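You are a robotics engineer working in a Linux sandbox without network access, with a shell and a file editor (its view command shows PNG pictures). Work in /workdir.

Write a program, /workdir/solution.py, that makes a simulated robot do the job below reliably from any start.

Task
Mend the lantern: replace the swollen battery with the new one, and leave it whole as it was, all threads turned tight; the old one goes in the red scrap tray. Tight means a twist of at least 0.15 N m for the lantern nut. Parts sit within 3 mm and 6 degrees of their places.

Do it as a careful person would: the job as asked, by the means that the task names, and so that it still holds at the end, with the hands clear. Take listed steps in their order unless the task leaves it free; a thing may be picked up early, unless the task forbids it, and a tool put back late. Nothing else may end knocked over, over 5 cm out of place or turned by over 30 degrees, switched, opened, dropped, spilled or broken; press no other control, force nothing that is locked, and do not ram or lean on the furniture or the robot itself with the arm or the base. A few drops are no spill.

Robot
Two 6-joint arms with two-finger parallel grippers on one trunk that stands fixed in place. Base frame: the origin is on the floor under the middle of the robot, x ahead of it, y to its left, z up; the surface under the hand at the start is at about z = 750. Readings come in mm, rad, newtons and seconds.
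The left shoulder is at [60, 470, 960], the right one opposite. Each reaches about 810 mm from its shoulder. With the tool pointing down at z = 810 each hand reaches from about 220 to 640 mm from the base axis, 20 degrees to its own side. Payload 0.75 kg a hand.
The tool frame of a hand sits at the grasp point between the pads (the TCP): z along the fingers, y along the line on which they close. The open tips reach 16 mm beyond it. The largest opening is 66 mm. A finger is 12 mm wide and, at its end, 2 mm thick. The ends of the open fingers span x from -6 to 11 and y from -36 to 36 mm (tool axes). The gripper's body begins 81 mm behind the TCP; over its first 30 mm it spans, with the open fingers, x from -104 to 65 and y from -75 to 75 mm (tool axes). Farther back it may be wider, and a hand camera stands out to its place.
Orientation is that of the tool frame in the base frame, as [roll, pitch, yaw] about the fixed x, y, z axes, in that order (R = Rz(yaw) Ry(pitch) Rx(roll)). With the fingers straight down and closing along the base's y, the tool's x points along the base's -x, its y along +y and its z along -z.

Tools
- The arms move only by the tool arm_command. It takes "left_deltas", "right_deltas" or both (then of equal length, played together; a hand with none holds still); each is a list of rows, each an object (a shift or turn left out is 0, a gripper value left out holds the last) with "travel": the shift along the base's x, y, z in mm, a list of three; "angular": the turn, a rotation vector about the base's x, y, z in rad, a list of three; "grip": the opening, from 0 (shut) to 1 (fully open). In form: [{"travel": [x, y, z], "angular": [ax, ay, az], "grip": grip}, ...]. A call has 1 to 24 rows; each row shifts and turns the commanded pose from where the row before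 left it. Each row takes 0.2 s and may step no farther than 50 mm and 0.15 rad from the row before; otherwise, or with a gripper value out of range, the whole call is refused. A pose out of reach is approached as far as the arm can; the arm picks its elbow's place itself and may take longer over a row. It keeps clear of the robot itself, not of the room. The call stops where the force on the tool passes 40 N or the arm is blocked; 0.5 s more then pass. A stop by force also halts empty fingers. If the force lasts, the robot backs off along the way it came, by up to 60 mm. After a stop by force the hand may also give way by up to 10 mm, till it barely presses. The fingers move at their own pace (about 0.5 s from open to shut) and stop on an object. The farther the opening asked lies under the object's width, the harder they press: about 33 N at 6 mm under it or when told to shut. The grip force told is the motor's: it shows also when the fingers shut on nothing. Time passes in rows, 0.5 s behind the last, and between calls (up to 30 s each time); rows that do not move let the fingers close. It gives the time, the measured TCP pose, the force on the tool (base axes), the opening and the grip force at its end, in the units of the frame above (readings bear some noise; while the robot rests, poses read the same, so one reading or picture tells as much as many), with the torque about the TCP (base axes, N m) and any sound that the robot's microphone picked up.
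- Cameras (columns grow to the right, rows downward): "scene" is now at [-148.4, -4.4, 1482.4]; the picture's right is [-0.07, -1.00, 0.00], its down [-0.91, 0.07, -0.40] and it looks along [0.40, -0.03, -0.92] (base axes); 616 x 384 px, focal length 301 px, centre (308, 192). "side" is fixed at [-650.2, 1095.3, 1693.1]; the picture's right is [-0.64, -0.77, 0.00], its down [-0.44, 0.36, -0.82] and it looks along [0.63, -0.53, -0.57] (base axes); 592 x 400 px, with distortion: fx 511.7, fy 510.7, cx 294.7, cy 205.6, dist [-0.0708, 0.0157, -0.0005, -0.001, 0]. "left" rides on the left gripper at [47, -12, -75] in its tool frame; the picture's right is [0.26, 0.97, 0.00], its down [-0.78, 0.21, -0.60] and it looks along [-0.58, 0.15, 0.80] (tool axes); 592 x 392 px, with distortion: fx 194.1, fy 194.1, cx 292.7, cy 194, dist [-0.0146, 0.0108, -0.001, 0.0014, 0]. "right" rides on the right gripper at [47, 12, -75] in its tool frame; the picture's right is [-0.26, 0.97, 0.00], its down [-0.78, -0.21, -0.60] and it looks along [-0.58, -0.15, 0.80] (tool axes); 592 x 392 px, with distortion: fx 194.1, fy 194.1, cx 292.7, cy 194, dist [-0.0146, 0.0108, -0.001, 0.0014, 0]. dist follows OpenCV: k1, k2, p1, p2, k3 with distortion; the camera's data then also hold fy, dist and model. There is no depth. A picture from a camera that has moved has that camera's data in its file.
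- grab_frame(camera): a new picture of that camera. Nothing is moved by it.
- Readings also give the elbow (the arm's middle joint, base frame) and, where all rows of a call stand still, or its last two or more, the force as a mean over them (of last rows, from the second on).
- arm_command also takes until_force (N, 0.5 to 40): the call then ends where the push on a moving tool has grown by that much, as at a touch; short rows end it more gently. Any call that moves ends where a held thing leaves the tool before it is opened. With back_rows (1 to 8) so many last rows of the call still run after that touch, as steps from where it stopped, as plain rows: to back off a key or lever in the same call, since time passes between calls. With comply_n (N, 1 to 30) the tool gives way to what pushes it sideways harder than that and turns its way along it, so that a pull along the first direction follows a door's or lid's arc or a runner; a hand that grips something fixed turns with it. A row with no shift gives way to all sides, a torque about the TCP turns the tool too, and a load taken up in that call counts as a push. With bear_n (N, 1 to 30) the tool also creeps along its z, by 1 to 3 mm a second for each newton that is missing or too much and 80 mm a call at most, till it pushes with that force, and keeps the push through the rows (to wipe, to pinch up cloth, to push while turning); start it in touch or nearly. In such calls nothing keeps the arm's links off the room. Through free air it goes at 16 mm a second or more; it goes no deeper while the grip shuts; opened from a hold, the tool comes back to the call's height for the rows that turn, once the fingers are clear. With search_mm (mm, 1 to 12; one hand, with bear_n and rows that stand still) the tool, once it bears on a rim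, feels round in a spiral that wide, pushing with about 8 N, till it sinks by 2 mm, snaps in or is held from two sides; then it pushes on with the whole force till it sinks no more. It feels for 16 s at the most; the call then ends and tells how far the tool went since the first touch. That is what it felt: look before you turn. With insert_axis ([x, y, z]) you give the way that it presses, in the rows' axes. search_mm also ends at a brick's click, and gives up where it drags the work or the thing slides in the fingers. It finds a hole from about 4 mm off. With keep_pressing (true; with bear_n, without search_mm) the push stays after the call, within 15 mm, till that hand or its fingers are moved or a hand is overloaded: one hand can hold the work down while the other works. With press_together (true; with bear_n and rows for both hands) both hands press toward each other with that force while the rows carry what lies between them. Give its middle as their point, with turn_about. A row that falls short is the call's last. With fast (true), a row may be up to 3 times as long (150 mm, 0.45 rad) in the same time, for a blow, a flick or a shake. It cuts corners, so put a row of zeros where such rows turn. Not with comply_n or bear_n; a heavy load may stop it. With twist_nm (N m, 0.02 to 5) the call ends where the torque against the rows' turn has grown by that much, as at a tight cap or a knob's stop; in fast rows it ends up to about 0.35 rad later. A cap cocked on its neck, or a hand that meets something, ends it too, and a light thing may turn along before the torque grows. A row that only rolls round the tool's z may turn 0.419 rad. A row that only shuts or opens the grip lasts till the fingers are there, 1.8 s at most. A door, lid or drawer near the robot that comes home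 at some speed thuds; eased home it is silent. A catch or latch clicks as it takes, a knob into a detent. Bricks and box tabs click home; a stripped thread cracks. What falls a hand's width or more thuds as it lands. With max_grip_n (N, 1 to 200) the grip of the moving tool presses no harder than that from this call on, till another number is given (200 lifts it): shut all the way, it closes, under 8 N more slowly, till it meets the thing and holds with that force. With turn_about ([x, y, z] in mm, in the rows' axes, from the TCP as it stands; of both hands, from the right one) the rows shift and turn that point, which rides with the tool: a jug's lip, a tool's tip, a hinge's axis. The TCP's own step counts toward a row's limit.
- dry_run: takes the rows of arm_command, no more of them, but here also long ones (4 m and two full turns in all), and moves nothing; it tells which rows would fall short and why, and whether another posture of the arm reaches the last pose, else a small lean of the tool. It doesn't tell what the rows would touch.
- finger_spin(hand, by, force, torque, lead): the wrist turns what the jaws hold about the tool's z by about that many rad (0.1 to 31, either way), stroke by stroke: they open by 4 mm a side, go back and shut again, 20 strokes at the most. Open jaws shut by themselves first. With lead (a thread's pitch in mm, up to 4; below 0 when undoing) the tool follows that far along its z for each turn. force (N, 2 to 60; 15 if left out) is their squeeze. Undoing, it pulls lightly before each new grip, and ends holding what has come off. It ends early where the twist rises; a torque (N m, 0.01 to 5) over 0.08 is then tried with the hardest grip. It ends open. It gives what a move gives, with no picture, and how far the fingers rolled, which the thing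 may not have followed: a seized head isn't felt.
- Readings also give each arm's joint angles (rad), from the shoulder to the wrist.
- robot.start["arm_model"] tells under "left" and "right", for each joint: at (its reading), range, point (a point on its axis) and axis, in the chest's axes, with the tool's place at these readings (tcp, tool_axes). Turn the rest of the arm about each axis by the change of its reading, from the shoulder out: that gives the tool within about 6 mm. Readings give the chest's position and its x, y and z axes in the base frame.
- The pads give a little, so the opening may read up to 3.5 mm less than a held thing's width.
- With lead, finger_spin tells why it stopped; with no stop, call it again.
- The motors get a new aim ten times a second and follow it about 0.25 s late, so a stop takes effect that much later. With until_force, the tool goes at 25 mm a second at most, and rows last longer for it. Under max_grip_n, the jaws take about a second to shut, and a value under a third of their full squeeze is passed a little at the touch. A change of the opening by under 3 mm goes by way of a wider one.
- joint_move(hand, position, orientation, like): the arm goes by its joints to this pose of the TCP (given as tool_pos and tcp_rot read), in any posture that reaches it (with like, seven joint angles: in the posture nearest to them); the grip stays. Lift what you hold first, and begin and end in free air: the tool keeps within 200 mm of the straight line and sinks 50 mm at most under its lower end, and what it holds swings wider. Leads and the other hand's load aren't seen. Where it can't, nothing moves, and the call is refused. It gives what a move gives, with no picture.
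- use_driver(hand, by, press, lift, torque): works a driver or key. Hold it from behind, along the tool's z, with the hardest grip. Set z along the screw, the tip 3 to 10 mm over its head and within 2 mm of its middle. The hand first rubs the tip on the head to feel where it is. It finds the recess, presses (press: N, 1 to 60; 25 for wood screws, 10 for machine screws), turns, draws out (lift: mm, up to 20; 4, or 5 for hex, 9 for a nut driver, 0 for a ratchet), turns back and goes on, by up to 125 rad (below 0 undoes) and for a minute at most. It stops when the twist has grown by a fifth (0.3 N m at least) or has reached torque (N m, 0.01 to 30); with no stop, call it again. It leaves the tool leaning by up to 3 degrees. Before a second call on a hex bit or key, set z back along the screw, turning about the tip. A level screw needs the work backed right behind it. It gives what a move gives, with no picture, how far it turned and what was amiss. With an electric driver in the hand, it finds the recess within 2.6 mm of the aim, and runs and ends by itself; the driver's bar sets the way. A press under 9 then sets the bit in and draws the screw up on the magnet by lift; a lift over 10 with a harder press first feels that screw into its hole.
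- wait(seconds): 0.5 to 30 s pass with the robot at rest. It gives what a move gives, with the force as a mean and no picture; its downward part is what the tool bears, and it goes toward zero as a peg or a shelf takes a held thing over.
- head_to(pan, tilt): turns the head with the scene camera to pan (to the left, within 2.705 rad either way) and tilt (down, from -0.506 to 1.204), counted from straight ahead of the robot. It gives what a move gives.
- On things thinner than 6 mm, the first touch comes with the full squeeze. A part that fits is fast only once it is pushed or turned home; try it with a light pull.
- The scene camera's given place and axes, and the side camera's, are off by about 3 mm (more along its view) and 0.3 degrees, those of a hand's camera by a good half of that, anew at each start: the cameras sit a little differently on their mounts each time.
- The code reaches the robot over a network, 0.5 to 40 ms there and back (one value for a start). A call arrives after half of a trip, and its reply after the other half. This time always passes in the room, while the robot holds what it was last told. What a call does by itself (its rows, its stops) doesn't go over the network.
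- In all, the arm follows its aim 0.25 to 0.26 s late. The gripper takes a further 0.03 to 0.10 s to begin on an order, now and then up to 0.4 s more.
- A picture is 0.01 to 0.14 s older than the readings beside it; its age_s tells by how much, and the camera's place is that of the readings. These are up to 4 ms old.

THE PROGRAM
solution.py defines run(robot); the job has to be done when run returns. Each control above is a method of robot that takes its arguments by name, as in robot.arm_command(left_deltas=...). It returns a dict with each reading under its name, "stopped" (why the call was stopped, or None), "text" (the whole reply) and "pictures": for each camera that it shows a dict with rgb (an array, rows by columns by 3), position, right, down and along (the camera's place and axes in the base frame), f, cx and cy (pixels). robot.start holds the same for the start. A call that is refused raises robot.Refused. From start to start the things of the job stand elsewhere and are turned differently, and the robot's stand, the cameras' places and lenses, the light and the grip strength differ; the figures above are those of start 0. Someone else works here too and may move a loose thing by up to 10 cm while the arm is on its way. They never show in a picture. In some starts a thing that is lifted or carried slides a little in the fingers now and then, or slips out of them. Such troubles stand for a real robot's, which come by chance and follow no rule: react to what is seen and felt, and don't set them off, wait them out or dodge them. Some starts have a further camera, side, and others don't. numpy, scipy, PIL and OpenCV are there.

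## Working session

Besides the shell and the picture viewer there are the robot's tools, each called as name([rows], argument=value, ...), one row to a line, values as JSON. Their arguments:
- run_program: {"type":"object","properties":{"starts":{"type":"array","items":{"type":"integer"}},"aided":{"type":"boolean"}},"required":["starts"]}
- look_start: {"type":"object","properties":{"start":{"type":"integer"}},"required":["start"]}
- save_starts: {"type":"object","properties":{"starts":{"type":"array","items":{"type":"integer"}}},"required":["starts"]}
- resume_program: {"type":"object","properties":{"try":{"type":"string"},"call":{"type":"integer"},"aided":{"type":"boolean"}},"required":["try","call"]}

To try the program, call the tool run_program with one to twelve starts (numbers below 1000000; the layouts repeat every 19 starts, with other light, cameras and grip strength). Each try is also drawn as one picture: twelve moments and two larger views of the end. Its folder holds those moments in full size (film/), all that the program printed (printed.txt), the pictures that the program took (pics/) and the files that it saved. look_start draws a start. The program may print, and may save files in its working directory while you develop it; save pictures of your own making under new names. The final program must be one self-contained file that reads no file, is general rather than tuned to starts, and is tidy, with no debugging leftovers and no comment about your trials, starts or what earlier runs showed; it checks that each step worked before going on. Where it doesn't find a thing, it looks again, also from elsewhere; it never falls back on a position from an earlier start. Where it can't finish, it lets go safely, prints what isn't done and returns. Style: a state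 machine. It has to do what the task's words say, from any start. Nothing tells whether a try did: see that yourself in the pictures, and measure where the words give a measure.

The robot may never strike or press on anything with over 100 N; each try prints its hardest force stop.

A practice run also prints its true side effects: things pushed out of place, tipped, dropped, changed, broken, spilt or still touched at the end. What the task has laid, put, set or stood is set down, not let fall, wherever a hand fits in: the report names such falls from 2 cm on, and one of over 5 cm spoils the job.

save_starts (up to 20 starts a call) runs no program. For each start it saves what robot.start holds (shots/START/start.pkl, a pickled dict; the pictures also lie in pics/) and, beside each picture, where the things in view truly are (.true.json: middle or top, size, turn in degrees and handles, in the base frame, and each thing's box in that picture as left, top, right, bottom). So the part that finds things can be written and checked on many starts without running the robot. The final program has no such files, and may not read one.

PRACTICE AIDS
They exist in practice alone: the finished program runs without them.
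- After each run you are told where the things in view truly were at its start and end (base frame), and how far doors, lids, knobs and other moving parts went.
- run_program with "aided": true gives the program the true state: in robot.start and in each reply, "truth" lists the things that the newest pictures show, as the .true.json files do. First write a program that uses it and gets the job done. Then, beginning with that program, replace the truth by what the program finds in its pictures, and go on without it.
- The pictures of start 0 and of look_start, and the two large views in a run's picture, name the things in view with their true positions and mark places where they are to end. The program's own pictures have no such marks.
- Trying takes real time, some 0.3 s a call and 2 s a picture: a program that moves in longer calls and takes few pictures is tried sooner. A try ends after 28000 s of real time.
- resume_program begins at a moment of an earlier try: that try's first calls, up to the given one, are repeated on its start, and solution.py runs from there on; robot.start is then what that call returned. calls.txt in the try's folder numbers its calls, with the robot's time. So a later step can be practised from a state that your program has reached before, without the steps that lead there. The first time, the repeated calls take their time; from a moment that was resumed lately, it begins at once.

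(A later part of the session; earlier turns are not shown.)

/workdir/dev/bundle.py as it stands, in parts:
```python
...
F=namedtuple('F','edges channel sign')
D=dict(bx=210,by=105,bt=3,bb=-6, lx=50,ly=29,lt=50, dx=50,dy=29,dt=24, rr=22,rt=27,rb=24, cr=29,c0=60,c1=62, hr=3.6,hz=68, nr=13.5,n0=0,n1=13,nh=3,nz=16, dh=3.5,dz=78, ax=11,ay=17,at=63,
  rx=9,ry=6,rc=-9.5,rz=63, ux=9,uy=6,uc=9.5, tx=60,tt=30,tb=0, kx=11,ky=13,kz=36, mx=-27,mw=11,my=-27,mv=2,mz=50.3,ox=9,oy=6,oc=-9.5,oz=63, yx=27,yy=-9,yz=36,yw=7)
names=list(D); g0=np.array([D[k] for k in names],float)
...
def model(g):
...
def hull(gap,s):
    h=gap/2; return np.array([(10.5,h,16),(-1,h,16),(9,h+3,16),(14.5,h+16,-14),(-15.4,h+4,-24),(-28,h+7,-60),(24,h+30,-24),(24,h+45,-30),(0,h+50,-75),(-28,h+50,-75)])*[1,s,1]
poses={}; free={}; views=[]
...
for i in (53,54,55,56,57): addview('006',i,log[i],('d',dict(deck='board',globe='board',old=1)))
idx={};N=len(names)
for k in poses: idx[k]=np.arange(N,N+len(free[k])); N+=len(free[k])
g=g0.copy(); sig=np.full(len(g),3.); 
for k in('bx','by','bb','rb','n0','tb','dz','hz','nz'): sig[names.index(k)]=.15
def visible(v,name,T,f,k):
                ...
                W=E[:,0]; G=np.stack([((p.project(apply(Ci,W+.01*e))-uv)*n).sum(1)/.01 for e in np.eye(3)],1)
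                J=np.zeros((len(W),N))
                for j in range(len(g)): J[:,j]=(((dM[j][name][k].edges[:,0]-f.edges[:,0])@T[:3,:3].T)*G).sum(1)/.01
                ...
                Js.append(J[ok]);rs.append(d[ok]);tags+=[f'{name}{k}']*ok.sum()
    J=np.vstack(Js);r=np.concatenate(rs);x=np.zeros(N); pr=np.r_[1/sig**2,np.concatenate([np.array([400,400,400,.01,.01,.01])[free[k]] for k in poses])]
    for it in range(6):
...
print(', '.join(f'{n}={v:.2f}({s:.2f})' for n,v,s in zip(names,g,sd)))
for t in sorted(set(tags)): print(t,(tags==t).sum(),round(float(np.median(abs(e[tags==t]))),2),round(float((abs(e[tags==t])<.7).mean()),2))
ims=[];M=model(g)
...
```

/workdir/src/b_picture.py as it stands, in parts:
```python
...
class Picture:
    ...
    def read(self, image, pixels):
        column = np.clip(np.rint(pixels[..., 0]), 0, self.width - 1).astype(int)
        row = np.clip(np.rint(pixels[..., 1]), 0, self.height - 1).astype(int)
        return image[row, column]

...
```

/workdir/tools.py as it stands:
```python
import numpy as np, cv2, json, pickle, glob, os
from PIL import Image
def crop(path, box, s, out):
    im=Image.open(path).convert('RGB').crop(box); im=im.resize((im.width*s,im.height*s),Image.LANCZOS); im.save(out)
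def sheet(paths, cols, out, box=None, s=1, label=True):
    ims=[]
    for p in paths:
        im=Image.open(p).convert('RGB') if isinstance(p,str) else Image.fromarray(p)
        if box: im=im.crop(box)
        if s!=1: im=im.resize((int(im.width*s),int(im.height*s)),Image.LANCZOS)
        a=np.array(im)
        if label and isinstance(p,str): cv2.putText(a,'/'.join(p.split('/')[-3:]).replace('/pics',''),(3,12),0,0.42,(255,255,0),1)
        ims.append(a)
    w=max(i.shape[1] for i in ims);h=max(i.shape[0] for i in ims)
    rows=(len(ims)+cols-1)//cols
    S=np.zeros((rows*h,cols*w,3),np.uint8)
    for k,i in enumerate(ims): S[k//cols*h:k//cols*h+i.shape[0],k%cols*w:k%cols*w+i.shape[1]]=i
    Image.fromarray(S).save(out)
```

View /workdir/v/a.png

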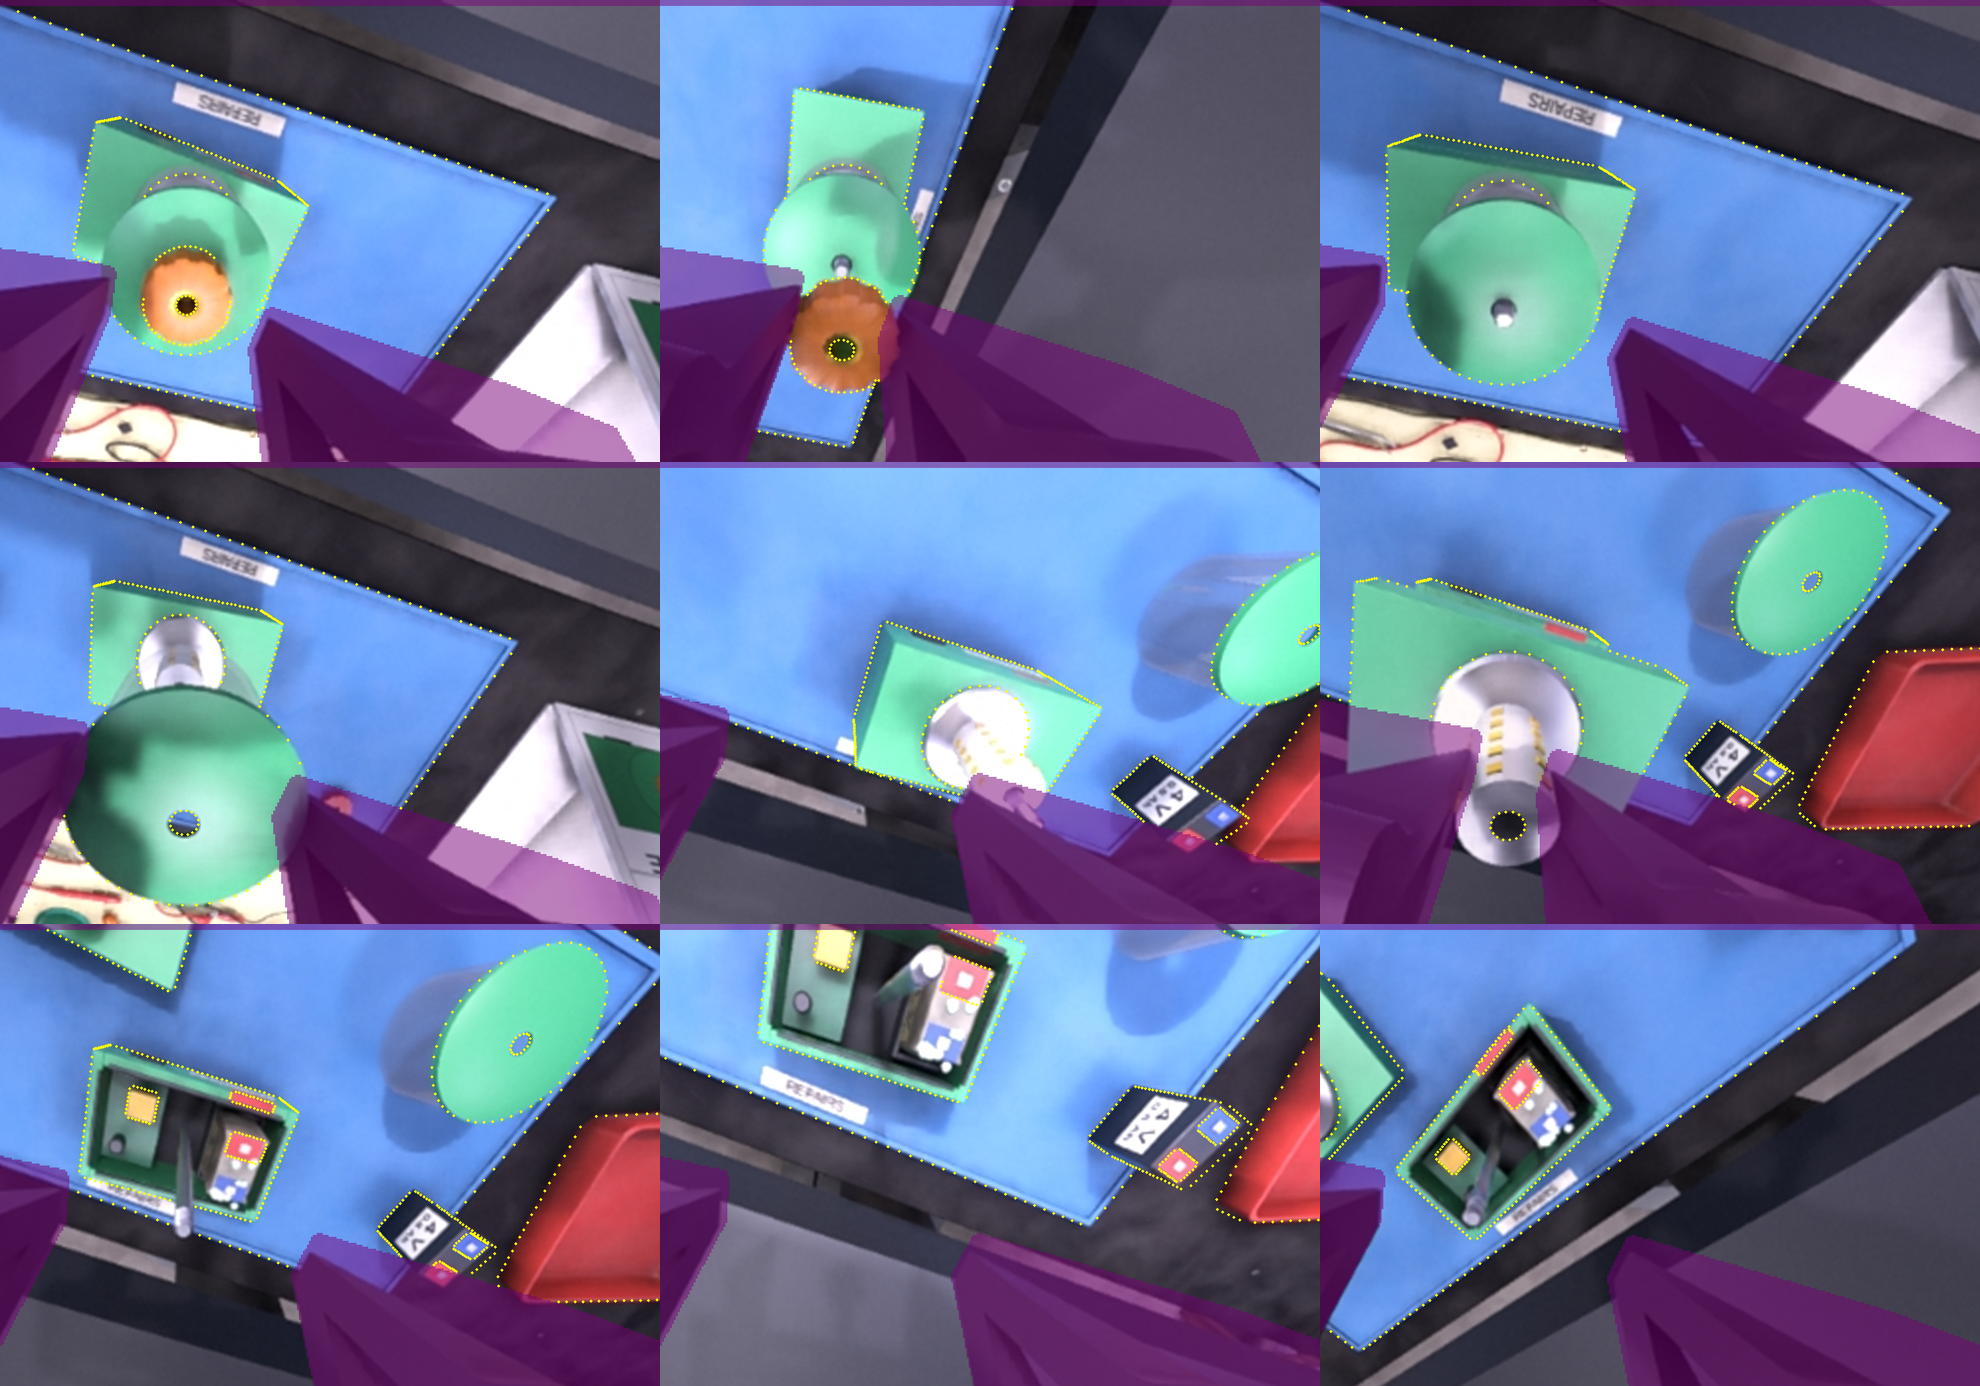

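```bash
cd /workdir; python - <<'E'
s=open('dev/bundle.py').read()
s=s.replace("for k in('bx','by','bb','rb','n0','tb','dz','hz','nz'): sig[names.index(k)]=.15","for k in('bx','by','bb','rb','n0','tb','dz','hz','nz','lx','ly','lt','dx','dy','dt','cr','ax','ay','tx'): sig[names.index(k)]=.01")
s=s.replace("idx={};N=len(names)","FT=[f'{n}{k}' for n,fs in model(g0).items() for k in range(len(fs))]; bias=np.zeros(len(FT))\nidx={};N=len(names)")
s=s.replace("J=np.zeros((len(W),N))","J=np.zeros((len(W),N+len(FT))); J[:,N+FT.index(f'{name}{k}')]=1")
s=s.replace("x=np.zeros(N); pr=np.r_[1/sig**2,np.concatenate([np.array([400,400,400,.01,.01,.01])[free[k]] for k in poses])]","x=np.zeros(N+len(FT)); pr=np.r_[1/sig**2,np.concatenate([np.array([400,400,400,.01,.01,.01])[free[k]] for k in poses]),np.full(len(FT),1/.05**2)]")
s=s.replace("for t in sorted(set(tags)): print(t,","for t in sorted(set(tags)): print(t,'bias',round(x[N+FT.index(t)],2),")
s=s.replace("(24,h+30,-24),(24,h+45,-30)","(19,h+28,-32),(19,h+45,-36)")
s=s.replace("rr=22,rt=27","rr=24.3,rt=27").replace("c1=62","c1=65").replace("n1=13","n1=16").replace("at=63","at=62").replace("rz=63","rz=62").replace("oz=63","oz=62").replace("tt=30","tt=29").replace("yx=27,yy=-9,yz=36","yx=25,yy=-11,yz=40")
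s=s.replace("for k in('bx'","for k in('at','bx'")
open('dev/bundle.py','w').write(s)
E
time python dev/bundle.py
```

```text
8 16227 0.1746100585008249
6 16206 0.16007853501925384
5 16291 0.1510302323728447
4 15933 0.14195230270519194
3 15994 0.13243963734869996
3 15744 0.1304507474368795
2 15700 0.12217277078884013
2 15418 0.12020818509654195
2 15815 0.12296011779663521
bx=210.00(0.01), by=105.01(0.01), bt=3.61(0.08), bb=-6.00(0.01), lx=49.99(0.01), ly=28.99(0.01), lt=50.00(0.01), dx=50.01(0.01), dy=28.99(0.01), dt=24.00(0.01), rr=24.52(0.04), rt=26.40(0.21), rb=24.00(0.01), cr=29.00(0.01), c0=60.28(0.10), c1=65.41(0.06), hr=3.49(0.04), hz=68.00(0.01), nr=12.98(0.05), n0=0.00(0.01), n1=17.27(0.11), nh=3.14(0.04), nz=16.00(0.01), dh=3.71(0.04), dz=78.00(0.01), ax=10.99(0.01), ay=16.98(0.01), at=62.00(0.01), rx=8.29(0.04), ry=5.26(0.04), rc=-9.84(0.03), rz=62.31(0.05), ux=8.29(0.05), uy=5.24(0.04), uc=10.35(0.03), tx=60.00(0.01), tt=28.26(0.13), tb=0.00(0.01), kx=11.00(3.00), ky=13.00(3.00), kz=36.00(3.00), mx=-26.07(0.10), mw=10.95(0.09), my=-27.50(0.06), mv=2.12(0.07), mz=50.04(0.28), ox=8.84(0.10), oy=5.34(0.06), oc=-10.62(0.06), oz=62.06(0.22), yx=25.02(0.07), yy=-11.07(0.09), yz=40.73(0.29), yw=7.28(0.07)
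base0 bias -0.13 2522 0.18 0.94
base1 bias 0.01 126 0.09 0.83
base2 bias -0.0 131 0.18 0.82
board0 bias 0.33 3173 0.06 1.0
deck0 bias 0.01 2023 0.12 0.95
deck1 bias 0.01 473 0.36 0.79
deck2 bias -0.02 77 0.16 0.88
globe0 bias -0.05 1000 0.12 0.97
globe1 bias -0.02 169 0.24 0.85
new0 bias -0.42 1492 0.14 0.92
new1 bias 0.18 869 0.1 1.0
new2 bias 0.18 963 0.11 0.99
nut0 bias 0.01 829 0.51 0.62
nut1 bias -0.02 302 0.13 0.96
old0 bias 0.0 126 0.19 0.76
tray0 bias 0.06 1540 0.15 0.85
real	0m13.713s
user	0m16.411s
sys	0m0.544s
```

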